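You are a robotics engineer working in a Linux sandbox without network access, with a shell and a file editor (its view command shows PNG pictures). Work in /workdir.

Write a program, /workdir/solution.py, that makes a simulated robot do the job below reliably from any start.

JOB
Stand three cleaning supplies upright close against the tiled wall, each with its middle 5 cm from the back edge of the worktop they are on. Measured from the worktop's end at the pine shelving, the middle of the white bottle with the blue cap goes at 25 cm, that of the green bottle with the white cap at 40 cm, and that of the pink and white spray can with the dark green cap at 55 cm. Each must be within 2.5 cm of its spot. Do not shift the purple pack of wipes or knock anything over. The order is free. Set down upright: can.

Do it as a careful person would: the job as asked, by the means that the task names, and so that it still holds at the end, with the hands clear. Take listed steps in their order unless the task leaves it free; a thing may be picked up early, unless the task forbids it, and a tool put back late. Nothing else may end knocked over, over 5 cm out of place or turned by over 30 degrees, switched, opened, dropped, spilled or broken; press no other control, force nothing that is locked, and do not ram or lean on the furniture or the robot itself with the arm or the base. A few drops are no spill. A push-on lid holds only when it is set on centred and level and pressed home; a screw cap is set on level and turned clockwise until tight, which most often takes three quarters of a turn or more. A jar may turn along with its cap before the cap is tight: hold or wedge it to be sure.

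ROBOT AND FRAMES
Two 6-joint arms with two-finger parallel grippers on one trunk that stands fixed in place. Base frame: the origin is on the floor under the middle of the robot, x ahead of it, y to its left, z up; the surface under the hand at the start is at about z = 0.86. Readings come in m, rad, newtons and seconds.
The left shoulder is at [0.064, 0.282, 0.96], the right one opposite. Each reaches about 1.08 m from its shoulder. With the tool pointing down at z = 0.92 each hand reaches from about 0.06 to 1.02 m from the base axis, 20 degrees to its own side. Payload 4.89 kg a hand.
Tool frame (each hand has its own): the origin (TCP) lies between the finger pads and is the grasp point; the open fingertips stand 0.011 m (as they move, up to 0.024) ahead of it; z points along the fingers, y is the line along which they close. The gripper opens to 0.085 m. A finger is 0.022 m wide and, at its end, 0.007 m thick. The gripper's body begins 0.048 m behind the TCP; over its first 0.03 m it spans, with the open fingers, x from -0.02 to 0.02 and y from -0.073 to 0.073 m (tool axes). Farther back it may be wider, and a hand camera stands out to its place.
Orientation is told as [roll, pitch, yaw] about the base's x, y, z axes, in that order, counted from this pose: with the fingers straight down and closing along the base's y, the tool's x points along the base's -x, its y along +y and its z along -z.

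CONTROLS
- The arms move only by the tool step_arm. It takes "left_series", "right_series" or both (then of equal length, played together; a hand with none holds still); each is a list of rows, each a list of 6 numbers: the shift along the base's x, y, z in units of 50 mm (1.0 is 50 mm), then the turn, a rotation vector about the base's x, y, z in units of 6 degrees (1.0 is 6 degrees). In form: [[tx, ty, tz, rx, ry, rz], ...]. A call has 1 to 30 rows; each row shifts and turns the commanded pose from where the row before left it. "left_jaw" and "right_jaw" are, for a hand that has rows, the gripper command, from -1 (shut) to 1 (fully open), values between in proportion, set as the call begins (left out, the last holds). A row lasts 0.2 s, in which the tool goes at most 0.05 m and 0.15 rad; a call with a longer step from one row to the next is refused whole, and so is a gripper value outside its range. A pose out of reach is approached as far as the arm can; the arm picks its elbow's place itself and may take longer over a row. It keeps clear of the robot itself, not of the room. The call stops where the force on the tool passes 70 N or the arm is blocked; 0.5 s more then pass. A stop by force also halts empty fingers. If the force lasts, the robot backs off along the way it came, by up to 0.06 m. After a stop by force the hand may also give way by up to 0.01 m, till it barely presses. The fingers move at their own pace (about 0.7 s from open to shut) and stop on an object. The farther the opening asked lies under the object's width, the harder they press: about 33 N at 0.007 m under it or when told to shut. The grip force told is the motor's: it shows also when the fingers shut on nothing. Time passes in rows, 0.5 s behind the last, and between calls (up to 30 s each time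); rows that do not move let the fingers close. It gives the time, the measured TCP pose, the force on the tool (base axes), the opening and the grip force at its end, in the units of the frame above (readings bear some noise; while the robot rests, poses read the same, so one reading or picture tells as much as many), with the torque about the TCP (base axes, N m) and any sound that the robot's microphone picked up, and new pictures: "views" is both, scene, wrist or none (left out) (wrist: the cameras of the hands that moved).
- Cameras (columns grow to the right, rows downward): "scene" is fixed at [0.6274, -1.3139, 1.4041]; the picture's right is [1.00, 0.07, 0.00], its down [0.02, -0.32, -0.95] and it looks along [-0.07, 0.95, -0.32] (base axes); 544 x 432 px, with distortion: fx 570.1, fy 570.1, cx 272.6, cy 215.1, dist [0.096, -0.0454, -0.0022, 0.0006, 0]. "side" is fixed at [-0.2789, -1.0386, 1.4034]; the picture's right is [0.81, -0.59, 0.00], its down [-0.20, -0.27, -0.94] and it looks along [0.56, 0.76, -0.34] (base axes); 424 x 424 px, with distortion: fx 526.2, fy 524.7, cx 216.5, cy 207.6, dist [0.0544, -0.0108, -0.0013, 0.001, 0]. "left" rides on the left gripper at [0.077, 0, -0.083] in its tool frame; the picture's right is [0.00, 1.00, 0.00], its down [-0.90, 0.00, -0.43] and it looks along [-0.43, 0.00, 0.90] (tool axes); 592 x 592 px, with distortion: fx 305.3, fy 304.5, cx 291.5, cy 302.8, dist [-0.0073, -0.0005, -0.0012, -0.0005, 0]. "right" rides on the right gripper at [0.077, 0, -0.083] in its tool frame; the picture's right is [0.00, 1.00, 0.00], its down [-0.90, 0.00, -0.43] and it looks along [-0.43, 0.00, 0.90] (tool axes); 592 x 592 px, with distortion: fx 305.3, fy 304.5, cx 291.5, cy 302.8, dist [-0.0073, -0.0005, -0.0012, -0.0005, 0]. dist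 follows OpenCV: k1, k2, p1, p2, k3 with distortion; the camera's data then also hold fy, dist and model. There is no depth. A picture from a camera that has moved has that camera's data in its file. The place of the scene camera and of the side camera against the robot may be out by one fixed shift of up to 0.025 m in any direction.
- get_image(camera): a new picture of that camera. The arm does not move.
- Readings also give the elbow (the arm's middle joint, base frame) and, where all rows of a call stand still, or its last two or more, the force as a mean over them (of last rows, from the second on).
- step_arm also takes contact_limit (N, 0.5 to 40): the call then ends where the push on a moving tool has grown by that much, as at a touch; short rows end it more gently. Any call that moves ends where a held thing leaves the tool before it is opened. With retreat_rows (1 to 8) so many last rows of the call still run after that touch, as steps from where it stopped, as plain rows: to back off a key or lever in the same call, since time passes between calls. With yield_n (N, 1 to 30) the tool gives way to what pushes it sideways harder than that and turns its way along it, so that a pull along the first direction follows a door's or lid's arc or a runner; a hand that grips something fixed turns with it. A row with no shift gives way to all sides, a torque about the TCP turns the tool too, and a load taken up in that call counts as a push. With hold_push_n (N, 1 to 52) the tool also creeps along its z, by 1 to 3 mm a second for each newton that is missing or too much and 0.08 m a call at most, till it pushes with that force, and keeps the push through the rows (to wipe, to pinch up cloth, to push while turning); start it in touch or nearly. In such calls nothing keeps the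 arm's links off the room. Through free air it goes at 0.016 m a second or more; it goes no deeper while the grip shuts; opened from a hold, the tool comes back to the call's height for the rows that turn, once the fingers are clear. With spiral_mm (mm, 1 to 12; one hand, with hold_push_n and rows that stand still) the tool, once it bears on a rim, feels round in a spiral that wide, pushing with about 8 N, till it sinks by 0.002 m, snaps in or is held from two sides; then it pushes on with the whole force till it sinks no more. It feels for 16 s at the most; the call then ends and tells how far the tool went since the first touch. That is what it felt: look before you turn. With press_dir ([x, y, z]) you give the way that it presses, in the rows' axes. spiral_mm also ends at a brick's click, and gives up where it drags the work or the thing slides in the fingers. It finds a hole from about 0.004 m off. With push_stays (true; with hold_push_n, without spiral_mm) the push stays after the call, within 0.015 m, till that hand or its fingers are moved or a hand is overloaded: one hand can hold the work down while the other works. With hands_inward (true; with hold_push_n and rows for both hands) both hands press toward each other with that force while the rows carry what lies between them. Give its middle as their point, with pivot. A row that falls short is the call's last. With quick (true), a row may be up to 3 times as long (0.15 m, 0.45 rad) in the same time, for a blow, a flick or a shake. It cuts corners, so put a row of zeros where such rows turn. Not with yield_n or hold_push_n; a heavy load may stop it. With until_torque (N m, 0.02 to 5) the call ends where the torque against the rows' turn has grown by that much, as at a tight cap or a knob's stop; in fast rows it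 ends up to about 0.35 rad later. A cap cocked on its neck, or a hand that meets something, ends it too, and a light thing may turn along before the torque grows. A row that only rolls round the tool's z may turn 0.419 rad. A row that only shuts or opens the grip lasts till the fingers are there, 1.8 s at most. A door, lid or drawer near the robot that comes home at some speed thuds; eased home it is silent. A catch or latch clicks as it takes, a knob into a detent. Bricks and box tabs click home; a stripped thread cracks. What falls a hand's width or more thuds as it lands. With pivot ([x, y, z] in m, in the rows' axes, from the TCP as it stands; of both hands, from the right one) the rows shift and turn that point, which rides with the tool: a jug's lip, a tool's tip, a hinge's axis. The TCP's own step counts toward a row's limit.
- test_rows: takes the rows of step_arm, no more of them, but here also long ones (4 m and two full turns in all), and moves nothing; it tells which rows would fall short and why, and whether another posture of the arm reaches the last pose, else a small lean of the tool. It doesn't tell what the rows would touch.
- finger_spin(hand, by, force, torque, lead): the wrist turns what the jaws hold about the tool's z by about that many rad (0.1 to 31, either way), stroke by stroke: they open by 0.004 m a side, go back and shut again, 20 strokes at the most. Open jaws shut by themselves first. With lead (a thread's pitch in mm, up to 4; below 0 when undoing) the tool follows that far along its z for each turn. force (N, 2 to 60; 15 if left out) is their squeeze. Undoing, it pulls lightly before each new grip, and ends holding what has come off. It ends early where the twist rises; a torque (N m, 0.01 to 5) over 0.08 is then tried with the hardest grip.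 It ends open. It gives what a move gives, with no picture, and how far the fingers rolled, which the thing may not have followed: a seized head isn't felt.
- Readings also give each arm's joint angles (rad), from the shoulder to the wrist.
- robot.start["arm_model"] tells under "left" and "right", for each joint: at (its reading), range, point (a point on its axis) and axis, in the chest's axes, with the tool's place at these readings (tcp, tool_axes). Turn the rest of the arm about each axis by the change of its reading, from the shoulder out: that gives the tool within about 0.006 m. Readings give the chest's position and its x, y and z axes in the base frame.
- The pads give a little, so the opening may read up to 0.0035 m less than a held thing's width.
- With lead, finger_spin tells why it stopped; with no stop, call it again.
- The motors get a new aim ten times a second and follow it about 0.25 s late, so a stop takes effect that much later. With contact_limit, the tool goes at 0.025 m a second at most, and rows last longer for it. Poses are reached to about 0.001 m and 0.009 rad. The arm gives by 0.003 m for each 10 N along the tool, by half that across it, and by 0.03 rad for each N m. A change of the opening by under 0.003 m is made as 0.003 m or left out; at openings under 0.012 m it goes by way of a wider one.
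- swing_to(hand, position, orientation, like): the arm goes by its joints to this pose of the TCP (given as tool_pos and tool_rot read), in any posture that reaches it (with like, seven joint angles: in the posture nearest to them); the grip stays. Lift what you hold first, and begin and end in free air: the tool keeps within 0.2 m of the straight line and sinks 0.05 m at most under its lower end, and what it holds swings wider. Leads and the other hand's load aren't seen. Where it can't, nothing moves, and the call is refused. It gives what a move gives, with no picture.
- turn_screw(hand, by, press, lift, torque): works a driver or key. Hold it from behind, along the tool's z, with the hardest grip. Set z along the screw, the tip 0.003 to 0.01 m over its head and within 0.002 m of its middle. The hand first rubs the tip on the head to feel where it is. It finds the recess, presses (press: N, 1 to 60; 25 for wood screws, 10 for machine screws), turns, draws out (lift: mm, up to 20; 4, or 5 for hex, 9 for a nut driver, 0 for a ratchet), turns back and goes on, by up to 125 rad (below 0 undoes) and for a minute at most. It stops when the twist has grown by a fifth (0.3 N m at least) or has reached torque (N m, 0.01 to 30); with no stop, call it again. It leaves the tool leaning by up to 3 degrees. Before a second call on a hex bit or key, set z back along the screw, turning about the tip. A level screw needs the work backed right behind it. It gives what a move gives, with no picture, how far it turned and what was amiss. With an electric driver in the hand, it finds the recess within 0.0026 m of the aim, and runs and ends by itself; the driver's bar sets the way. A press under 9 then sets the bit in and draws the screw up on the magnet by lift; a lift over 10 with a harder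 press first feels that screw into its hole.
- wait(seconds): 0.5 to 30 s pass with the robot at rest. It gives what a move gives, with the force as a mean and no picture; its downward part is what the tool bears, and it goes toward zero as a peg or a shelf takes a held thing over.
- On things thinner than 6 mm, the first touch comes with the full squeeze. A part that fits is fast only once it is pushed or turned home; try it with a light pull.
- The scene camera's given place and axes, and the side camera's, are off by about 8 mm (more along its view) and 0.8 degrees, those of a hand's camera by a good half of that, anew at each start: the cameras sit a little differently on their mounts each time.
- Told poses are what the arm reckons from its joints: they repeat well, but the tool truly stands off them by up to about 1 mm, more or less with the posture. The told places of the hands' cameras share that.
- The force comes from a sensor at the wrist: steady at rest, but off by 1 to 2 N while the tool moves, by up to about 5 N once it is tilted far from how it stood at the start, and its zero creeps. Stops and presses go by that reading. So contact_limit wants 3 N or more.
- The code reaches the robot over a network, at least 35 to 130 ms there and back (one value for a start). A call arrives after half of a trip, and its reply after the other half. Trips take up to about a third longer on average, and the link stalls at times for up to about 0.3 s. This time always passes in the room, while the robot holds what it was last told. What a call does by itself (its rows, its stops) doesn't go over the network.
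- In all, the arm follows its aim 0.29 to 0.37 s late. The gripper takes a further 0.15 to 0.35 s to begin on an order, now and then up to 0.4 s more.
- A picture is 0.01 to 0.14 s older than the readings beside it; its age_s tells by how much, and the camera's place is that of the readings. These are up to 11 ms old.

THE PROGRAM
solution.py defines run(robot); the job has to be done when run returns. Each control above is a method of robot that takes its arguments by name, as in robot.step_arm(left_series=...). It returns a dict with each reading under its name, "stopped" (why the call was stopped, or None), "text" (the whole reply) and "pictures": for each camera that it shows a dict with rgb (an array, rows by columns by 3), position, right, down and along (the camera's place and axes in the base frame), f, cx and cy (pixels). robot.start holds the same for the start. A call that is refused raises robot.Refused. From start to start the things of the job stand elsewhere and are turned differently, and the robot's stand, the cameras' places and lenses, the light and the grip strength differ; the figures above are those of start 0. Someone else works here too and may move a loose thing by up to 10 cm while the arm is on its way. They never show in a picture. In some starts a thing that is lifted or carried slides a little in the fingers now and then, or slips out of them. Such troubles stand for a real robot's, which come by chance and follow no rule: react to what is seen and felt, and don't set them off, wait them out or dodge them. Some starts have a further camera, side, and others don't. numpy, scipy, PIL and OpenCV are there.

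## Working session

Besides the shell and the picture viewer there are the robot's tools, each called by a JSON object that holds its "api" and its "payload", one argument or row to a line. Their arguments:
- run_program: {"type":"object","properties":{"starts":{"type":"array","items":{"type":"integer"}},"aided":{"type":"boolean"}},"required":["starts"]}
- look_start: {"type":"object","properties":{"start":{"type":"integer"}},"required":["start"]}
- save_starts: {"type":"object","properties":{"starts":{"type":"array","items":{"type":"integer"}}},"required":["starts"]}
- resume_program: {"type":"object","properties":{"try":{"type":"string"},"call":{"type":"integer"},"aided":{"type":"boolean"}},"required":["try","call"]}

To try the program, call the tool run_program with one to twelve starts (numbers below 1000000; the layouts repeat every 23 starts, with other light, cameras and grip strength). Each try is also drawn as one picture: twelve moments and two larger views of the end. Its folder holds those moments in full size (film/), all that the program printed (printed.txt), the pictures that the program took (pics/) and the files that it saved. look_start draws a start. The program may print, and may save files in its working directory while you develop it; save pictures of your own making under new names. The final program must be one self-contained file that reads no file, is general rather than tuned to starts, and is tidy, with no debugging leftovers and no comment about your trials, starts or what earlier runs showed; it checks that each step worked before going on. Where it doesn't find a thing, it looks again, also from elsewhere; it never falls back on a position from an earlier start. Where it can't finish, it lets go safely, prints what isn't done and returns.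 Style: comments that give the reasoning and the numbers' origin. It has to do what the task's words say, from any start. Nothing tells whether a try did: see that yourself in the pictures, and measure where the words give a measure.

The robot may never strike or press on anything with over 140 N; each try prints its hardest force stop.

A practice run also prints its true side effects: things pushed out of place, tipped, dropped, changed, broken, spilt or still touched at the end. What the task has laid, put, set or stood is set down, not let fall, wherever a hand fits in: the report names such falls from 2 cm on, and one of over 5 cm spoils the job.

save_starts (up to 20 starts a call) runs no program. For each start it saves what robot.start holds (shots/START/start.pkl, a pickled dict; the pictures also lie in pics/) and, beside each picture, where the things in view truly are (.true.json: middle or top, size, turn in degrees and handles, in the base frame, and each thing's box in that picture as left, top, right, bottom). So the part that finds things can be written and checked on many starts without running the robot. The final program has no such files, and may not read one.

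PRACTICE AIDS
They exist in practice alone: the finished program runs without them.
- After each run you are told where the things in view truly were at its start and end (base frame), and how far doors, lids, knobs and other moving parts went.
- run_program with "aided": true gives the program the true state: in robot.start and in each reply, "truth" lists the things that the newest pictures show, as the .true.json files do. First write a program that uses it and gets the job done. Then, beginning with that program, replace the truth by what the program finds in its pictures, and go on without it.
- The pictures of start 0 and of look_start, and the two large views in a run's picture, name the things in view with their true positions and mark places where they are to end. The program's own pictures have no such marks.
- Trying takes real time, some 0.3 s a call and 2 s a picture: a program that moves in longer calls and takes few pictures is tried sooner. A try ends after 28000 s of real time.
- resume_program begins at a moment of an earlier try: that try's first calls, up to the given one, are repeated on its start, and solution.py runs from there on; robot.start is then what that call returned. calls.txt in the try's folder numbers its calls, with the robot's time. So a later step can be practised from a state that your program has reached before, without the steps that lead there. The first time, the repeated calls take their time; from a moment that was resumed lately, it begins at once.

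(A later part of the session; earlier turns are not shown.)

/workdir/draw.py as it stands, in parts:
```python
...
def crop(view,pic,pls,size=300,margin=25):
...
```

{"api": "run_program", "payload": {
  "starts": [690264,690288,690312,690336,690360,690384,690408,690432,690456,690480,690504,690528]
}}

```text
start 690264: the program ran to its end; ended at 419 s after 170 calls; force stops 0; side effects: none; picture: runs/044_start690264/film.png
truly, at the start (base frame, m): cream cleaner middle [0.441, 0.379, 0.963], turned 0.0 degrees; kitchen unit worktop top [0.591, -0.253, 0.86], turned -90.0 degrees; washing-up liquid middle [0.452, 0.19, 0.972], turned 0.0 degrees; air freshener can middle [0.325, -0.037, 0.957], turned 12.0 degrees; pack of floor wipes middle [0.286, -0.304, 0.886], turned 7.0 degrees; cream cleaner flip lid middle [0.441, 0.379, 1.07], turned to -0.0 degrees (shut 0.0, open 150.0); lid middle [0.325, -0.037, 1.05], turned 12.0 degrees; towel roll middle [0.616, 0.48, 1.051]; nail brush middle [0.615, -0.03, 0.877], turned 88.0 degrees; sponge middle [0.53, -0.22, 0.876]; spray arm middle [0.545, -0.02, 0.868], turned 84.0 degrees; sign slider middle [0.592, 0.523, 1.278], slid to 0.0 (shut 0.0, open 0.058); wooden scrubbing brush middle [0.54, 0.23, 0.907], turned 0.0 degrees; dishwasher sign middle [0.621, 0.528, 1.278], turned 0.0 degrees; vinegar mister button middle [0.703, 0.37, 0.981], slid to -0.0 (shut 0.0, open 0.004); vinegar mister cap middle [0.703, 0.37, 0.978], turned -70.0 degrees
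truly, at the end (base frame, m): cream cleaner middle [0.94, 0.146, 0.963], turned 21.0 degrees; kitchen unit worktop top [0.591, -0.253, 0.86], turned -90.0 degrees; washing-up liquid middle [0.941, -0.006, 0.973], turned -1.0 degrees; air freshener can middle [0.939, -0.155, 0.957], turned -20.0 degrees; pack of floor wipes middle [0.286, -0.304, 0.886], turned 7.0 degrees; sign slider middle [0.592, 0.523, 1.278], slid to 0.0 (shut 0.0, open 0.058); dishwasher sign middle [0.621, 0.528, 1.278], turned 0.0 degrees
truly, parts that move: cream cleaner flip lid turns from 0 (shut) to 150 (open) degrees: -0 at the start, -0 to -0 on the way, -0 at the end; sign slider slides from 0 (shut) to 58 (open) mm: 0 at the start, 0 to 0 on the way, 0 at the end; vinegar mister button slides from 0 (shut) to 4 (open) mm: -0 at the start, -0 to -0 on the way, -0 at the end; water mister button slides from 0 (shut) to 4 (open) mm: -0 at the start, -0 to -0 on the way, -0 at the end; soap mister button slides from 0 (shut) to 4 (open) mm: -0 at the start, -0 to -0 on the way, -0 at the end; top kitchen unit drawer slides from 0 (shut) to 655 (open) mm: 0 at the start, 0 to 0 on the way, 0 at the end
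Done: the white bottle stands 2 mm from its spot.
Done: the green bottle stands 2 mm from its spot.
Done: the spray can stands 3 mm from its spot.

start 690288: the program ran to its end; ended at 522 s after 221 calls; force stops 0; side effects: none; picture: runs/044_start690288/film.png
truly, at the start (base frame, m): cream cleaner middle [0.551, 0.404, 0.963], turned 0.0 degrees; kitchen unit worktop top [0.641, -0.203, 0.86], turned -90.0 degrees; washing-up liquid middle [0.376, 0.124, 0.972], turned 0.0 degrees; air freshener can middle [0.387, 0.021, 0.957], turned 129.0 degrees; pack of floor wipes middle [0.334, -0.153, 0.886], turned -42.0 degrees; cream cleaner flip lid middle [0.551, 0.404, 1.07], turned to -0.0 degrees (shut 0.0, open 150.0); sponge middle [0.58, -0.17, 0.876]; lid middle [0.387, 0.021, 1.05], turned 129.0 degrees; steel scourer middle [0.69, -0.23, 0.877]; vinegar bowl middle [0.6, -0.34, 0.894], turned 0.0 degrees; sign slider middle [0.642, 0.573, 1.278], slid to 0.0 (shut 0.0, open 0.058); towel roll middle [0.666, 0.53, 1.051]; dishwasher sign middle [0.671, 0.578, 1.278], turned 0.0 degrees; wooden scrubbing brush middle [0.59, 0.28, 0.907], turned 0.0 degrees; nail brush middle [0.665, 0.02, 0.877], turned 88.0 degrees; spray arm middle [0.595, 0.03, 0.868], turned 84.0 degrees
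truly, at the end (base frame, m): cream cleaner middle [0.987, 0.193, 0.963], turned 3.0 degrees; kitchen unit worktop top [0.641, -0.203, 0.86], turned -90.0 degrees; washing-up liquid middle [0.985, 0.042, 0.972], turned -5.0 degrees; air freshener can middle [0.988, -0.109, 0.957], turned 100.0 degrees; pack of floor wipes middle [0.334, -0.153, 0.886], turned -42.0 degrees; sesame jar middle [0.632, 0.568, 1.544], turned -90.0 degrees
truly, parts that move: cream cleaner flip lid turns from 0 (shut) to 150 (open) degrees: -0 at the start, -0 to -0 on the way, -0 at the end; sign slider slides from 0 (shut) to 58 (open) mm: 0 at the start, 0 to 0 on the way, 0 at the end; water mister button slides from 0 (shut) to 4 (open) mm: -0 at the start, -0 to -0 on the way, -0 at the end; vinegar mister button slides from 0 (shut) to 4 (open) mm: -0 at the start, -0 to -0 on the way, -0 at the end; soap mister button slides from 0 (shut) to 4 (open) mm: -0 at the start, -0 to -0 on the way, -0 at the end; top kitchen unit drawer slides from 0 (shut) to 655 (open) mm: 0 at the start, 0 to 0 on the way, 0 at the end; second kitchen unit drawer slides from 0 (shut) to 655 (open) mm: 0 at the start, 0 to 0 on the way, 0 at the end
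The green bottle needs another try: it slipped out of the fingers.
The white bottle needs another try: it slipped out of the fingers.
Done: the white bottle stands 5 mm from its spot.
Done: the green bottle stands 4 mm from its spot.
Done: the spray can stands 2 mm from its spot.

start 690312: the program ran to its end; ended at 428 s after 166 calls; force stops 0; side effects: none; picture: runs/044_start690312/film.png
truly, at the start (base frame, m): cream cleaner middle [0.528, 0.534, 0.963], turned 0.0 degrees; kitchen unit worktop top [0.591, -0.053, 0.86], turned -90.0 degrees; washing-up liquid middle [0.272, 0.446, 0.972], turned 0.0 degrees; air freshener can middle [0.263, 0.097, 0.957], turned -17.0 degrees; pack of floor wipes middle [0.321, -0.152, 0.886], turned 141.0 degrees; cream cleaner flip lid middle [0.528, 0.534, 1.07], turned to -0.0 degrees (shut 0.0, open 150.0); lid middle [0.263, 0.097, 1.05], turned -17.0 degrees; sponge middle [0.53, -0.02, 0.876]; vinegar bowl middle [0.55, -0.19, 0.894], turned 0.0 degrees; wooden scrubbing brush middle [0.54, 0.43, 0.907], turned 0.0 degrees; steel scourer middle [0.64, -0.08, 0.877]; sign slider middle [0.592, 0.723, 1.278], slid to 0.0 (shut 0.0, open 0.058); towel roll middle [0.616, 0.68, 1.051]; dishwasher sign middle [0.621, 0.728, 1.278], turned 0.0 degrees; spray arm middle [0.545, 0.18, 0.868], turned 84.0 degrees; nail brush middle [0.615, 0.17, 0.877], turned 88.0 degrees
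truly, at the end (base frame, m): cream cleaner middle [0.938, 0.346, 0.963], turned 27.0 degrees; kitchen unit worktop top [0.591, -0.053, 0.86], turned -90.0 degrees; washing-up liquid middle [0.938, 0.195, 0.972], turned -176.0 degrees; air freshener can middle [0.936, 0.046, 0.957], turned -37.0 degrees; pack of floor wipes middle [0.321, -0.152, 0.886], turned 141.0 degrees
truly, parts that move: cream cleaner flip lid turns from 0 (shut) to 150 (open) degrees: -0 at the start, -0 to -0 on the way, -0 at the end; sign slider slides from 0 (shut) to 58 (open) mm: 0 at the start, 0 to 0 on the way, 0 at the end; water mister button slides from 0 (shut) to 4 (open) mm: -0 at the start, -0 to -0 on the way, -0 at the end; vinegar mister button slides from 0 (shut) to 4 (open) mm: -0 at the start, -0 to -0 on the way, -0 at the end; soap mister button slides from 0 (shut) to 4 (open) mm: -0 at the start, -0 to -0 on the way, -0 at the end
The green bottle needs another try: it is turned otherwise than it seemed.
Done: the white bottle stands 3 mm from its spot.
Done: the green bottle stands 3 mm from its spot.
Done: the spray can stands 3 mm from its spot.

start 690336: the program ran to its end; ended at 404 s after 171 calls; force stops 0; side effects: none; picture: runs/044_start690336/film.png
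truly, at the start (base frame, m): cream cleaner middle [0.491, 0.11, 0.963], turned 0.0 degrees; kitchen unit worktop top [0.591, -0.303, 0.86], turned -90.0 degrees; washing-up liquid middle [0.257, 0.195, 0.972], turned 0.0 degrees; air freshener can middle [0.46, 0.194, 0.957], turned 126.0 degrees; pack of floor wipes middle [0.273, -0.44, 0.886], turned 78.0 degrees; lid middle [0.46, 0.194, 1.05], turned 126.0 degrees; cream cleaner flip lid middle [0.491, 0.11, 1.07], turned to -0.0 degrees (shut 0.0, open 150.0); nail brush middle [0.615, -0.08, 0.877], turned 88.0 degrees; sponge middle [0.53, -0.27, 0.876]; spray arm middle [0.545, -0.07, 0.868], turned 84.0 degrees; steel scourer middle [0.64, -0.33, 0.877]; wooden scrubbing brush middle [0.54, 0.18, 0.907], turned 0.0 degrees; towel roll middle [0.616, 0.43, 1.051]; vinegar bowl middle [0.55, -0.44, 0.894], turned 0.0 degrees; sign slider middle [0.592, 0.473, 1.278], slid to 0.0 (shut 0.0, open 0.058); vinegar mister button middle [0.703, 0.32, 0.981], slid to -0.0 (shut 0.0, open 0.004)
truly, at the end (base frame, m): cream cleaner middle [0.938, 0.095, 0.963], turned 18.0 degrees; kitchen unit worktop top [0.591, -0.303, 0.86], turned -90.0 degrees; washing-up liquid middle [0.938, -0.054, 0.972], turned 180.0 degrees; air freshener can middle [0.936, -0.203, 0.957], turned 70.0 degrees; pack of floor wipes middle [0.273, -0.44, 0.886], turned 78.0 degrees; sesame jar middle [0.582, 0.468, 1.544], turned -90.0 degrees; sign slider middle [0.592, 0.473, 1.278], slid to 0.0 (shut 0.0, open 0.058); dishwasher sign middle [0.621, 0.478, 1.278], turned 0.0 degrees
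truly, parts that move: cream cleaner flip lid turns from 0 (shut) to 150 (open) degrees: -0 at the start, -0 to -0 on the way, -0 at the end; sign slider slides from 0 (shut) to 58 (open) mm: 0 at the start, 0 to 0 on the way, 0 at the end; vinegar mister button slides from 0 (shut) to 4 (open) mm: -0 at the start, -0 to -0 on the way, -0 at the end; water mister button slides from 0 (shut) to 4 (open) mm: -0 at the start, -0 to -0 on the way, -0 at the end; soap mister button slides from 0 (shut) to 4 (open) mm: -0 at the start, -0 to -0 on the way, -0 at the end; top kitchen unit drawer slides from 0 (shut) to 655 (open) mm: 0 at the start, 0 to 0 on the way, 0 at the end
Done: the white bottle stands 3 mm from its spot.
Done: the green bottle stands 5 mm from its spot.
Done: the spray can stands 4 mm from its spot.

start 690360: the program ran to its end; ended at 286 s after 120 calls; force stops 0; side effects: none; picture: runs/044_start690360/film.png
truly, at the start (base frame, m): cream cleaner middle [0.409, 0.117, 0.963], turned 0.0 degrees; kitchen unit worktop top [0.591, -0.303, 0.86], turned -90.0 degrees; washing-up liquid middle [0.269, -0.114, 0.972], turned 0.0 degrees; air freshener can middle [0.457, -0.173, 0.957], turned 29.0 degrees; pack of floor wipes middle [0.332, -0.801, 0.886], turned -100.0 degrees; cream cleaner flip lid middle [0.409, 0.117, 1.07], turned to -0.0 degrees (shut 0.0, open 150.0); lid middle [0.457, -0.173, 1.05], turned 29.0 degrees; wooden scrubbing brush middle [0.54, 0.18, 0.907], turned 0.0 degrees; sponge middle [0.53, -0.27, 0.876]; towel roll middle [0.616, 0.43, 1.051]; sign slider middle [0.592, 0.473, 1.278], slid to 0.0 (shut 0.0, open 0.058); steel scourer middle [0.64, -0.33, 0.877]; water mister button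 middle [0.734, 0.271, 0.981], slid to -0.0 (shut 0.0, open 0.004); nail brush middle [0.615, -0.08, 0.877], turned 88.0 degrees; water mister cap middle [0.734, 0.271, 0.978], turned -70.0 degrees; spray arm middle [0.545, -0.07, 0.868], turned 84.0 degrees
truly, at the end (base frame, m): cream cleaner middle [0.938, 0.096, 0.963], turned 19.0 degrees; kitchen unit worktop top [0.591, -0.303, 0.86], turned -90.0 degrees; washing-up liquid middle [0.937, -0.054, 0.973], turned 8.0 degrees; air freshener can middle [0.938, -0.204, 0.957], turned 18.0 degrees; pack of floor wipes middle [0.332, -0.801, 0.886], turned -100.0 degrees; sesame jar middle [0.582, 0.468, 1.544], turned -90.0 degrees; sign slider middle [0.592, 0.473, 1.278], slid to 0.0 (shut 0.0, open 0.058); dishwasher sign middle [0.621, 0.478, 1.278], turned 0.0 degrees; sesame jar lid middle [0.582, 0.468, 1.683], turned to -0.0 degrees (shut 0.0, open 150.0)
truly, parts that move: cream cleaner flip lid turns from 0 (shut) to 150 (open) degrees: -0 at the start, -0 to -0 on the way, -0 at the end; sign slider slides from 0 (shut) to 58 (open) mm: 0 at the start, 0 to 0 on the way, 0 at the end; water mister button slides from 0 (shut) to 4 (open) mm: -0 at the start, -0 to -0 on the way, -0 at the end; vinegar mister button slides from 0 (shut) to 4 (open) mm: -0 at the start, -0 to -0 on the way, -0 at the end; soap mister button slides from 0 (shut) to 4 (open) mm: -0 at the start, -0 to -0 on the way, -0 at the end; sesame jar lid turns from 0 (shut) to 150 (open) degrees: -0 at the start, -0 to -0 on the way, -0 at the end
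Done: the white bottle stands 4 mm from its spot.
Done: the green bottle stands 4 mm from its spot.
Done: the spray can stands 1 mm from its spot.

start 690384: the program ran to its end; ended at 295 s after 126 calls; force stops 0; side effects: none; picture: runs/044_start690384/film.png
truly, at the start (base frame, m): cream cleaner middle [0.504, 0.146, 0.963], turned 0.0 degrees; kitchen unit worktop top [0.641, -0.203, 0.86], turned -90.0 degrees; washing-up liquid middle [0.286, -0.027, 0.972], turned 0.0 degrees; air freshener can middle [0.379, 0.028, 0.957], turned 91.0 degrees; pack of floor wipes middle [0.303, -0.534, 0.886], turned 91.0 degrees; cream cleaner flip lid middle [0.504, 0.146, 1.07], turned to -0.0 degrees (shut 0.0, open 150.0); wooden scrubbing brush middle [0.59, 0.28, 0.907], turned 0.0 degrees; lid middle [0.379, 0.028, 1.05], turned 91.0 degrees; sponge middle [0.58, -0.17, 0.876]; vinegar bowl middle [0.6, -0.34, 0.894], turned 0.0 degrees; steel scourer middle [0.69, -0.23, 0.877]; water jug middle [0.83, -0.34, 0.965], turned -160.0 degrees; spray arm middle [0.595, 0.03, 0.868], turned 84.0 degrees; water mister button middle [0.784, 0.371, 0.981], slid to -0.0 (shut 0.0, open 0.004); water mister cap middle [0.784, 0.371, 0.978], turned -70.0 degrees; vinegar mister cap middle [0.753, 0.42, 0.978], turned -70.0 degrees
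truly, at the end (base frame, m): cream cleaner middle [0.994, 0.195, 0.963], turned 37.0 degrees; kitchen unit worktop top [0.641, -0.203, 0.86], turned -90.0 degrees; washing-up liquid middle [0.993, 0.042, 0.973], turned 12.0 degrees; air freshener can middle [0.992, -0.105, 0.957], turned 61.0 degrees; pack of floor wipes middle [0.303, -0.534, 0.886], turned 91.0 degrees; sesame jar middle [0.632, 0.568, 1.544], turned -90.0 degrees
truly, parts that move: cream cleaner flip lid turns from 0 (shut) to 150 (open) degrees: -0 at the start, -0 to -0 on the way, -0 at the end; water mister button slides from 0 (shut) to 4 (open) mm: -0 at the start, -0 to -0 on the way, -0 at the end; sign slider slides from 0 (shut) to 58 (open) mm: 0 at the start, 0 to 0 on the way, 0 at the end; soap mister button slides from 0 (shut) to 4 (open) mm: -0 at the start, -0 to -0 on the way, -0 at the end; vinegar mister button slides from 0 (shut) to 4 (open) mm: -0 at the start, -0 to -0 on the way, -0 at the end; top kitchen unit drawer slides from 0 (shut) to 655 (open) mm: 0 at the start, 0 to 0 on the way, 0 at the end
Done: the white bottle stands 1 mm from its spot.
Done: the green bottle stands 3 mm from its spot.
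Done: the spray can stands 2 mm from its spot.

start 690408: the program ran to its end; ended at 279 s after 122 calls; force stops 0; side effects: none; picture: runs/044_start690408/film.png
truly, at the start (base frame, m): cream cleaner middle [0.232, 0.177, 0.963], turned 0.0 degrees; kitchen unit worktop top [0.591, -0.303, 0.86], turned -90.0 degrees; washing-up liquid middle [0.41, 0.193, 0.972], turned 0.0 degrees; air freshener can middle [0.391, -0.158, 0.957], turned 24.0 degrees; pack of floor wipes middle [0.355, -0.418, 0.886], turned -104.0 degrees; lid middle [0.391, -0.158, 1.05], turned 24.0 degrees; towel roll middle [0.616, 0.43, 1.051]; dishwasher sign middle [0.621, 0.478, 1.278], turned 0.0 degrees; vinegar mister button middle [0.703, 0.32, 0.981], slid to -0.0 (shut 0.0, open 0.004); vinegar mister cap middle [0.703, 0.32, 0.978], turned -70.0 degrees; wooden scrubbing brush middle [0.54, 0.18, 0.907], turned 0.0 degrees; cream cleaner flip lid middle [0.232, 0.177, 1.07], turned to -0.0 degrees (shut 0.0, open 150.0); water mister button middle [0.734, 0.271, 0.981], slid to -0.0 (shut 0.0, open 0.004); water mister cap middle [0.734, 0.271, 0.978], turned -70.0 degrees; sponge middle [0.53, -0.27, 0.876]; soap mister button middle [0.75, 0.328, 0.981], slid to -0.0 (shut 0.0, open 0.004)
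truly, at the end (base frame, m): cream cleaner middle [0.939, 0.093, 0.963], turned 18.0 degrees; kitchen unit worktop top [0.591, -0.303, 0.86], turned -90.0 degrees; washing-up liquid middle [0.938, -0.058, 0.973], turned 1.0 degrees; air freshener can middle [0.936, -0.206, 0.957], turned 14.0 degrees; pack of floor wipes middle [0.355, -0.418, 0.886], turned -104.0 degrees; sesame jar middle [0.582, 0.468, 1.544], turned -90.0 degrees; sesame jar clip middle [0.515, 0.468, 1.65], turned to -0.0 degrees (shut 0.0, open 80.0); sign slider middle [0.592, 0.473, 1.278], slid to 0.0 (shut 0.0, open 0.058); semolina jar middle [0.562, 0.598, 1.539], turned -92.0 degrees; dishwasher sign middle [0.621, 0.478, 1.278], turned 0.0 degrees; semolina jar clip middle [0.502, 0.6, 1.64], turned to -0.0 degrees (shut 0.0, open 80.0); sesame jar lid middle [0.582, 0.468, 1.683], turned to -0.0 degrees (shut 0.0, open 150.0)
truly, parts that move: vinegar mister button slides from 0 (shut) to 4 (open) mm: -0 at the start, -0 to -0 on the way, -0 at the end; cream cleaner flip lid turns from 0 (shut) to 150 (open) degrees: -0 at the start, -0 to -0 on the way, -0 at the end; water mister button slides from 0 (shut) to 4 (open) mm: -0 at the start, -0 to -0 on the way, -0 at the end; soap mister button slides from 0 (shut) to 4 (open) mm: -0 at the start, -0 to -0 on the way, -0 at the end; sesame jar clip turns from 0 (shut) to 80 (open) degrees: -0 at the start, -0 to -0 on the way, -0 at the end; semolina jar clip turns from 0 (shut) to 80 (open) degrees: -0 at the start, -0 to -0 on the way, -0 at the end; sesame jar lid turns from 0 (shut) to 150 (open) degrees: -0 at the start, -0 to -0 on the way, -0 at the end; top kitchen unit drawer slides from 0 (shut) to 655 (open) mm: 0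 at the start, 0 to 0 on the way, 0 at the end
Done: the white bottle stands 3 mm from its spot.
Done: the green bottle stands 4 mm from its spot.
Done: the spray can stands 3 mm from its spot.

start 690432: the program ran to its end; ended at 611 s after 261 calls; force stops 0; side effects: none; picture: runs/044_start690432/film.png
truly, at the start (base frame, m): cream cleaner middle [0.555, 0.276, 0.963], turned 0.0 degrees; kitchen unit worktop top [0.641, -0.303, 0.86], turned -90.0 degrees; washing-up liquid middle [0.291, 0.008, 0.972], turned 0.0 degrees; air freshener can middle [0.338, 0.087, 0.957], turned -158.0 degrees; pack of floor wipes middle [0.351, -0.359, 0.886], turned 101.0 degrees; cream cleaner flip lid middle [0.555, 0.276, 1.07], turned to -0.0 degrees (shut 0.0, open 150.0); sponge middle [0.58, -0.27, 0.876]; lid middle [0.338, 0.087, 1.05], turned -158.0 degrees; towel roll middle [0.666, 0.43, 1.051]; steel scourer middle [0.69, -0.33, 0.877]; nail brush middle [0.665, -0.08, 0.877], turned 88.0 degrees; wooden scrubbing brush middle [0.59, 0.18, 0.907], turned 0.0 degrees; spray arm middle [0.595, -0.07, 0.868], turned 84.0 degrees; sign slider middle [0.642, 0.473, 1.278], slid to 0.0 (shut 0.0, open 0.058); vinegar mister button middle [0.753, 0.32, 0.981], slid to -0.0 (shut 0.0, open 0.004); vinegar mister cap middle [0.753, 0.32, 0.978], turned -70.0 degrees
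truly, at the end (base frame, m): cream cleaner middle [0.99, 0.095, 0.963], turned 28.0 degrees; kitchen unit worktop top [0.641, -0.303, 0.86], turned -90.0 degrees; washing-up liquid middle [0.988, -0.054, 0.973], turned 175.0 degrees; air freshener can middle [0.987, -0.205, 0.957], turned 174.0 degrees; pack of floor wipes middle [0.351, -0.359, 0.886], turned 101.0 degrees; sesame jar middle [0.632, 0.468, 1.544], turned -90.0 degrees; sign slider middle [0.642, 0.473, 1.278], slid to 0.0 (shut 0.0, open 0.058); semolina jar middle [0.612, 0.598, 1.539], turned -92.0 degrees
truly, parts that move: cream cleaner flip lid turns from 0 (shut) to 150 (open) degrees: -0 at the start, -0 to -0 on the way, -0 at the end; sign slider slides from 0 (shut) to 58 (open) mm: 0 at the start, 0 to 0 on the way, 0 at the end; vinegar mister button slides from 0 (shut) to 4 (open) mm: -0 at the start, -0 to -0 on the way, -0 at the end; water mister button slides from 0 (shut) to 4 (open) mm: -0 at the start, -0 to -0 on the way, -0 at the end; soap mister button slides from 0 (shut) to 4 (open) mm: -0 at the start, -0 to -0 on the way, -0 at the end
The green bottle needs another try: it slipped out of the fingers.
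Done: the white bottle stands 1 mm from its spot.
Done: the green bottle stands 3 mm from its spot.
Done: the spray can stands 2 mm from its spot.

start 690456: the program ran to its end; ended at 299 s after 126 calls; force stops 0; side effects: none; picture: runs/044_start690456/film.png
truly, at the start (base frame, m): cream cleaner middle [0.459, 0.358, 0.963], turned 0.0 degrees; kitchen unit worktop top [0.591, -0.253, 0.86], turned -90.0 degrees; washing-up liquid middle [0.4, 0.296, 0.972], turned 0.0 degrees; air freshener can middle [0.252, 0.131, 0.957], turned 47.0 degrees; pack of floor wipes middle [0.379, -0.138, 0.886], turned -83.0 degrees; cream cleaner flip lid middle [0.459, 0.358, 1.07], turned to -0.0 degrees (shut 0.0, open 150.0); towel roll middle [0.616, 0.48, 1.051]; wooden scrubbing brush middle [0.54, 0.23, 0.907], turned 0.0 degrees; sponge middle [0.53, -0.22, 0.876]; vinegar bowl middle [0.55, -0.39, 0.894], turned 0.0 degrees; vinegar mister button middle [0.703, 0.37, 0.981], slid to -0.0 (shut 0.0, open 0.004); lid middle [0.252, 0.131, 1.05], turned 47.0 degrees; vinegar mister cap middle [0.703, 0.37, 0.978], turned -70.0 degrees; steel scourer middle [0.64, -0.28, 0.877]; dishwasher sign middle [0.621, 0.528, 1.278], turned 0.0 degrees; water mister button middle [0.734, 0.321, 0.981], slid to -0.0 (shut 0.0, open 0.004)
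truly, at the end (base frame, m): cream cleaner middle [0.937, 0.145, 0.963], turned 33.0 degrees; kitchen unit worktop top [0.591, -0.253, 0.86], turned -90.0 degrees; washing-up liquid middle [0.936, -0.004, 0.972], turned -10.0 degrees; air freshener can middle [0.935, -0.155, 0.957], turned -3.0 degrees; pack of floor wipes middle [0.379, -0.138, 0.886], turned -83.0 degrees; sesame jar middle [0.582, 0.518, 1.544], turned -90.0 degrees; sign slider middle [0.592, 0.523, 1.278], slid to 0.0 (shut 0.0, open 0.058); dishwasher sign middle [0.621, 0.528, 1.278], turned 0.0 degrees; semolina jar middle [0.562, 0.648, 1.539], turned -92.0 degrees; sesame jar lid middle [0.582, 0.518, 1.683], turned to -0.0 degrees (shut 0.0, open 150.0)
truly, parts that move: cream cleaner flip lid turns from 0 (shut) to 150 (open) degrees: -0 at the start, -0 to -0 on the way, -0 at the end; vinegar mister button slides from 0 (shut) to 4 (open) mm: -0 at the start, -0 to -0 on the way, -0 at the end; water mister button slides from 0 (shut) to 4 (open) mm: -0 at the start, -0 to -0 on the way, -0 at the end; sesame jar lid turns from 0 (shut) to 150 (open) degrees: -0 at the start, -0 to -0 on the way, -0 at the end; top kitchen unit drawer slides from 0 (shut) to 655 (open) mm: 0 at the start, 0 to 0 on the way, 0 at the end; sign slider slides from 0 (shut) to 58 (open) mm: 0 at the start, 0 to 0 on the way, 0 at the end; soap mister button slides from 0 (shut) to 4 (open) mm: -0 at the start, -0 to -0 on the way, -0 at the end
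Done: the white bottle stands 3 mm from its spot.
Done: the green bottle stands 3 mm from its spot.
Done: the spray can stands 4 mm from its spot.

start 690480: the program ran to its end; ended at 282 s after 122 calls; force stops 0; side effects: none; picture: runs/044_start690480/film.png
truly, at the start (base frame, m): cream cleaner middle [0.442, 0.168, 0.963], turned 0.0 degrees; kitchen unit worktop top [0.591, -0.203, 0.86], turned -90.0 degrees; washing-up liquid middle [0.275, 0.011, 0.972], turned 0.0 degrees; air freshener can middle [0.233, -0.198, 0.957], turned -160.0 degrees; pack of floor wipes middle [0.308, -0.429, 0.886], turned 176.0 degrees; cream cleaner flip lid middle [0.442, 0.168, 1.07], turned to -0.0 degrees (shut 0.0, open 150.0); wooden scrubbing brush middle [0.54, 0.28, 0.907], turned 0.0 degrees; water mister cap middle [0.734, 0.371, 0.978], turned -70.0 degrees; lid middle [0.233, -0.198, 1.05], turned -160.0 degrees; vinegar mister button middle [0.703, 0.42, 0.981], slid to -0.0 (shut 0.0, open 0.004); vinegar mister cap middle [0.703, 0.42, 0.978], turned -70.0 degrees; spray arm middle [0.545, 0.03, 0.868], turned 84.0 degrees; vinegar bowl middle [0.55, -0.34, 0.894], turned 0.0 degrees; nail brush middle [0.615, 0.02, 0.877], turned 88.0 degrees; sponge middle [0.53, -0.17, 0.876]; towel roll middle [0.616, 0.53, 1.051]
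truly, at the end (base frame, m): cream cleaner middle [0.937, 0.191, 0.963], turned 26.0 degrees; kitchen unit worktop top [0.591, -0.203, 0.86], turned -90.0 degrees; washing-up liquid middle [0.937, 0.041, 0.972], turned -1.0 degrees; air freshener can middle [0.937, -0.11, 0.957], turned -149.0 degrees; pack of floor wipes middle [0.308, -0.429, 0.886], turned 176.0 degrees; sesame jar middle [0.582, 0.568, 1.544], turned -90.0 degrees; sign slider middle [0.592, 0.573, 1.278], slid to 0.0 (shut 0.0, open 0.058)
truly, parts that move: cream cleaner flip lid turns from 0 (shut) to 150 (open) degrees: -0 at the start, -0 to -0 on the way, -0 at the end; vinegar mister button slides from 0 (shut) to 4 (open) mm: -0 at the start, -0 to -0 on the way, -0 at the end; sign slider slides from 0 (shut) to 58 (open) mm: 0 at the start, 0 to 0 on the way, 0 at the end; water mister button slides from 0 (shut) to 4 (open) mm: -0 at the start, -0 to -0 on the way, -0 at the end; soap mister button slides from 0 (shut) to 4 (open) mm: -0 at the start, -0 to -0 on the way, -0 at the end
Done: the white bottle stands 3 mm from its spot.
Done: the green bottle stands 2 mm from its spot.
Done: the spray can stands 3 mm from its spot.

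start 690504: the program ran to its end; ended at 284 s after 123 calls; force stops 0; side effects: none; picture: runs/044_start690504/film.png
truly, at the start (base frame, m): cream cleaner middle [0.425, 0.03, 0.963], turned 0.0 degrees; kitchen unit worktop top [0.591, -0.303, 0.86], turned -90.0 degrees; washing-up liquid middle [0.274, -0.331, 0.972], turned 0.0 degrees; air freshener can middle [0.406, -0.175, 0.957], turned -132.0 degrees; pack of floor wipes middle [0.296, -0.562, 0.886], turned 173.0 degrees; cream cleaner flip lid middle [0.425, 0.03, 1.07], turned to -0.0 degrees (shut 0.0, open 150.0); lid middle [0.406, -0.175, 1.05], turned -132.0 degrees; vinegar bowl middle [0.55, -0.44, 0.894], turned 0.0 degrees; wooden scrubbing brush middle [0.54, 0.18, 0.907], turned 0.0 degrees; water jug middle [0.78, -0.44, 0.965], turned -160.0 degrees; steel scourer middle [0.64, -0.33, 0.877]; spray arm middle [0.545, -0.07, 0.868], turned 84.0 degrees; mug middle [0.54, -0.61, 0.907], turned 150.0 degrees; sponge middle [0.53, -0.27, 0.876]; nail brush middle [0.615, -0.08, 0.877], turned 88.0 degrees; water mister cap middle [0.734, 0.271, 0.978], turned -70.0 degrees
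truly, at the end (base frame, m): cream cleaner middle [0.937, 0.095, 0.963], turned 28.0 degrees; kitchen unit worktop top [0.591, -0.303, 0.86], turned -90.0 degrees; washing-up liquid middle [0.937, -0.055, 0.972], turned 166.0 degrees; air freshener can middle [0.936, -0.205, 0.957], turned -121.0 degrees; pack of floor wipes middle [0.296, -0.562, 0.886], turned 173.0 degrees; sesame jar middle [0.582, 0.468, 1.544], turned -90.0 degrees; sign slider middle [0.592, 0.473, 1.278], slid to 0.0 (shut 0.0, open 0.058); semolina jar middle [0.562, 0.598, 1.539], turned -92.0 degrees; dishwasher sign middle [0.621, 0.478, 1.278], turned 0.0 degrees
truly, parts that move: cream cleaner flip lid turns from 0 (shut) to 150 (open) degrees: -0 at the start, -0 to -0 on the way, -0 at the end; sign slider slides from 0 (shut) to 58 (open) mm: 0 at the start, 0 to 0 on the way, 0 at the end; water mister button slides from 0 (shut) to 4 (open) mm: -0 at the start, -0 to -0 on the way, -0 at the end; vinegar mister button slides from 0 (shut) to 4 (open) mm: -0 at the start, -0 to -0 on the way, -0 at the end; soap mister button slides from 0 (shut) to 4 (open) mm: -0 at the start, -0 to -0 on the way, -0 at the end; top kitchen unit drawer slides from 0 (shut) to 655 (open) mm: 0 at the start, 0 to 0 on the way, 0 at the end; second kitchen unit drawer slides from 0 (shut) to 655 (open) mm: 0 at the start, 0 to 0 on the way, 0 at the end
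Done: the white bottle stands 3 mm from its spot.
Done: the green bottle stands 3 mm from its spot.
Done: the spray can stands 3 mm from its spot.

start 690528: the program ran to its end; ended at 279 s after 120 calls; force stops 0; side effects: none; picture: runs/044_start690528/film.png
truly, at the start (base frame, m): cream cleaner middle [0.432, 0.264, 0.963], turned 0.0 degrees; kitchen unit worktop top [0.591, -0.203, 0.86], turned -90.0 degrees; washing-up liquid middle [0.343, 0.149, 0.972], turned 0.0 degrees; air freshener can middle [0.443, -0.015, 0.957], turned 152.0 degrees; pack of floor wipes middle [0.356, -0.375, 0.886], turned 70.0 degrees; cream cleaner flip lid middle [0.432, 0.264, 1.07], turned to -0.0 degrees (shut 0.0, open 150.0); lid middle [0.443, -0.015, 1.05], turned 152.0 degrees; towel roll middle [0.616, 0.53, 1.051]; vinegar mister button middle [0.703, 0.42, 0.981], slid to -0.0 (shut 0.0, open 0.004); vinegar mister cap middle [0.703, 0.42, 0.978], turned -70.0 degrees; sponge middle [0.53, -0.17, 0.876]; water mister button middle [0.734, 0.371, 0.981], slid to -0.0 (shut 0.0, open 0.004); water mister cap middle [0.734, 0.371, 0.978], turned -70.0 degrees; wooden scrubbing brush middle [0.54, 0.28, 0.907], turned 0.0 degrees; sign slider middle [0.592, 0.573, 1.278], slid to 0.0 (shut 0.0, open 0.058); steel scourer middle [0.64, -0.23, 0.877]
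truly, at the end (base frame, m): cream cleaner middle [0.938, 0.197, 0.963], turned 2.0 degrees; kitchen unit worktop top [0.591, -0.203, 0.86], turned -90.0 degrees; washing-up liquid middle [0.938, 0.046, 0.972], turned 1.0 degrees; air freshener can middle [0.937, -0.103, 0.957], turned 121.0 degrees; pack of floor wipes middle [0.356, -0.375, 0.886], turned 70.0 degrees; sesame jar middle [0.582, 0.568, 1.544], turned -90.0 degrees; sign slider middle [0.592, 0.573, 1.278], slid to 0.0 (shut 0.0, open 0.058)
truly, parts that move: cream cleaner flip lid turns from 0 (shut) to 150 (open) degrees: -0 at the start, -0 to -0 on the way, -0 at the end; vinegar mister button slides from 0 (shut) to 4 (open) mm: -0 at the start, -0 to -0 on the way, -0 at the end; water mister button slides from 0 (shut) to 4 (open) mm: -0 at the start, -0 to -0 on the way, -0 at the end; sign slider slides from 0 (shut) to 58 (open) mm: 0 at the start, 0 to 0 on the way, 0 at the end; top kitchen unit drawer slides from 0 (shut) to 655 (open) mm: 0 at the start, 0 to 0 on the way, 0 at the end; second kitchen unit drawer slides from 0 (shut) to 655 (open) mm: 0 at the start, 0 to 0 on the way, 0 at the end; soap mister button slides from 0 (shut) to 4 (open) mm: -0 at the start, -0 to -0 on the way, -0 at the end
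Done: the white bottle stands 3 mm from its spot.
Done: the green bottle stands 4 mm from its spot.
Done: the spray can stands 4 mm from its spot.
```

```bash
cd /workdir && python3 - <<'E'
import numpy as np
from PIL import Image, ImageDraw
# worktop top's middle, then true ends of white, green, can
R={690264:((.591,-.253),(.94,.146),(.941,-.006),(.939,-.155)),690288:((.641,-.203),(.987,.193),(.985,.042),(.988,-.109)),
690312:((.591,-.053),(.938,.346),(.938,.195),(.936,.046)),690336:((.591,-.303),(.938,.095),(.938,-.054),(.936,-.203)),
690360:((.591,-.303),(.938,.096),(.937,-.054),(.938,-.204)),690384:((.641,-.203),(.994,.195),(.993,.042),(.992,-.105)),
690408:((.591,-.303),(.939,.093),(.938,-.058),(.936,-.206)),690432:((.641,-.303),(.99,.095),(.988,-.054),(.987,-.205)),
690456:((.591,-.253),(.937,.145),(.936,-.004),(.935,-.155)),690480:((.591,-.203),(.937,.191),(.937,.041),(.937,-.11)),
690504:((.591,-.303),(.937,.095),(.937,-.055),(.936,-.205)),690528:((.591,-.203),(.938,.197),(.938,.046),(.937,-.103))}
worst=0
for s,(w,*e) in R.items():
    d=[1e3*np.hypot(p[0]-(w[0]+.35),p[1]-(w[1]+.65-a)) for p,a in zip(e,(.25,.4,.55))]; worst=max(worst,*d); print(s,np.round(d,1))
print('worst',worst)
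M=Image.new('RGB',(4*504,3*400))
for i,s in enumerate(R):
    im=Image.open(f'runs/044_start{s}/film.png').convert('RGB').crop((68,600,572,1000)); ImageDraw.Draw(im).text((5,385),str(s),fill=(255,0,0)); M.paste(im,(i%4*504,i//4*400))
M.save('/tmp/ends.png')
E
md5sum solution.py runs/044_start690528/solution.py
```

```text
690264 [1.4 3.  2.8]
690288 [5.7 7.8 6.7]
690312 [3.2 3.6 5.1]
690336 [3.6 3.2 5. ]
690360 [3.2 4.1 3.2]
690384 [3.6 5.4 2.2]
690408 [4.5 5.8 5.8]
690432 [2.2 3.2 4.5]
690456 [4.5 5.1 6.3]
690480 [7.2 7.2 8.1]
690504 [4.5 4.5 5.4]
690528 [3.  3.2 4. ]
worst 8.062257748298466
fbb16f45f2975f45db21cf33a6128210  solution.py
fbb16f45f2975f45db21cf33a6128210  runs/044_start690528/solution.py
```

View /tmp/ends.png

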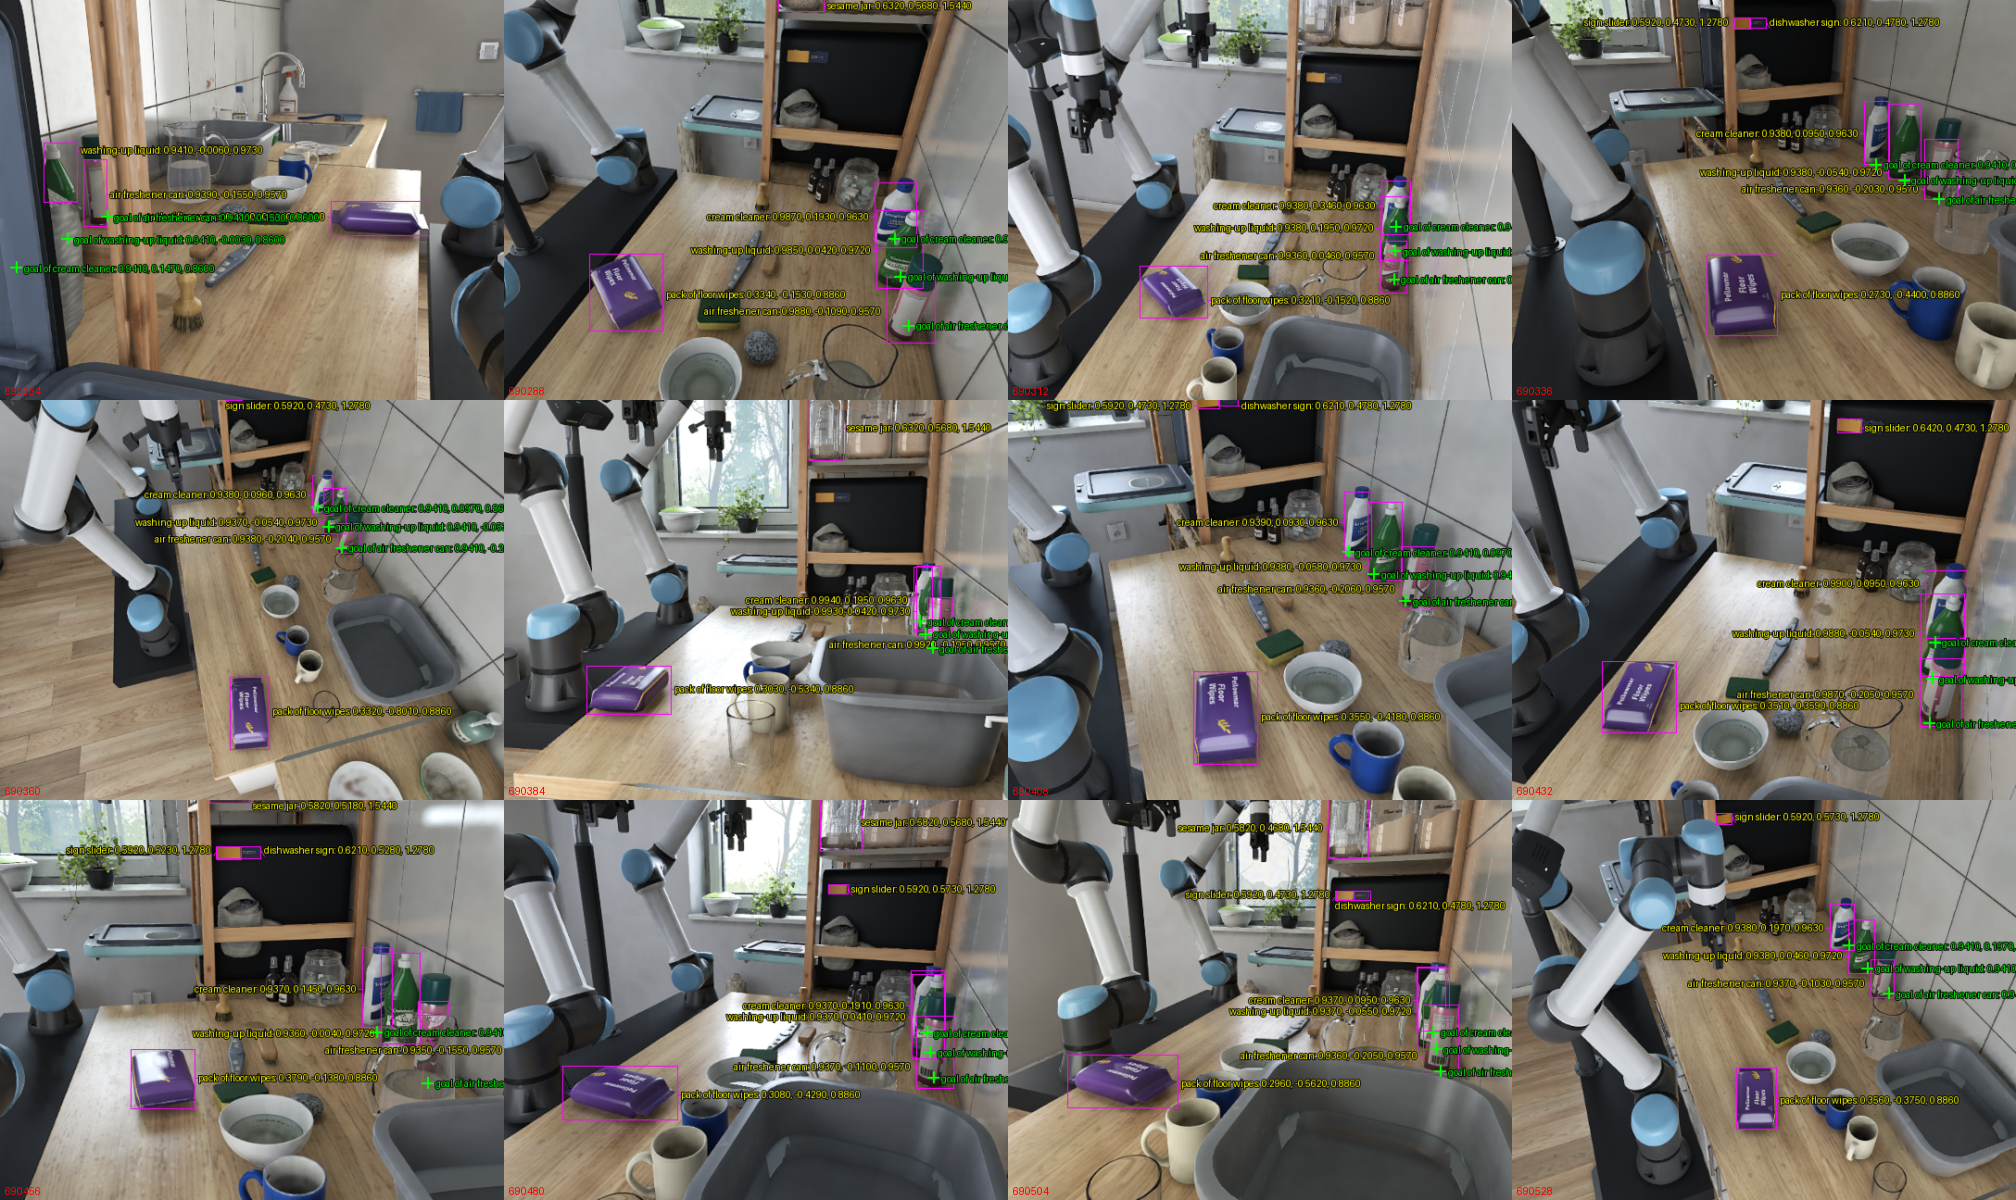

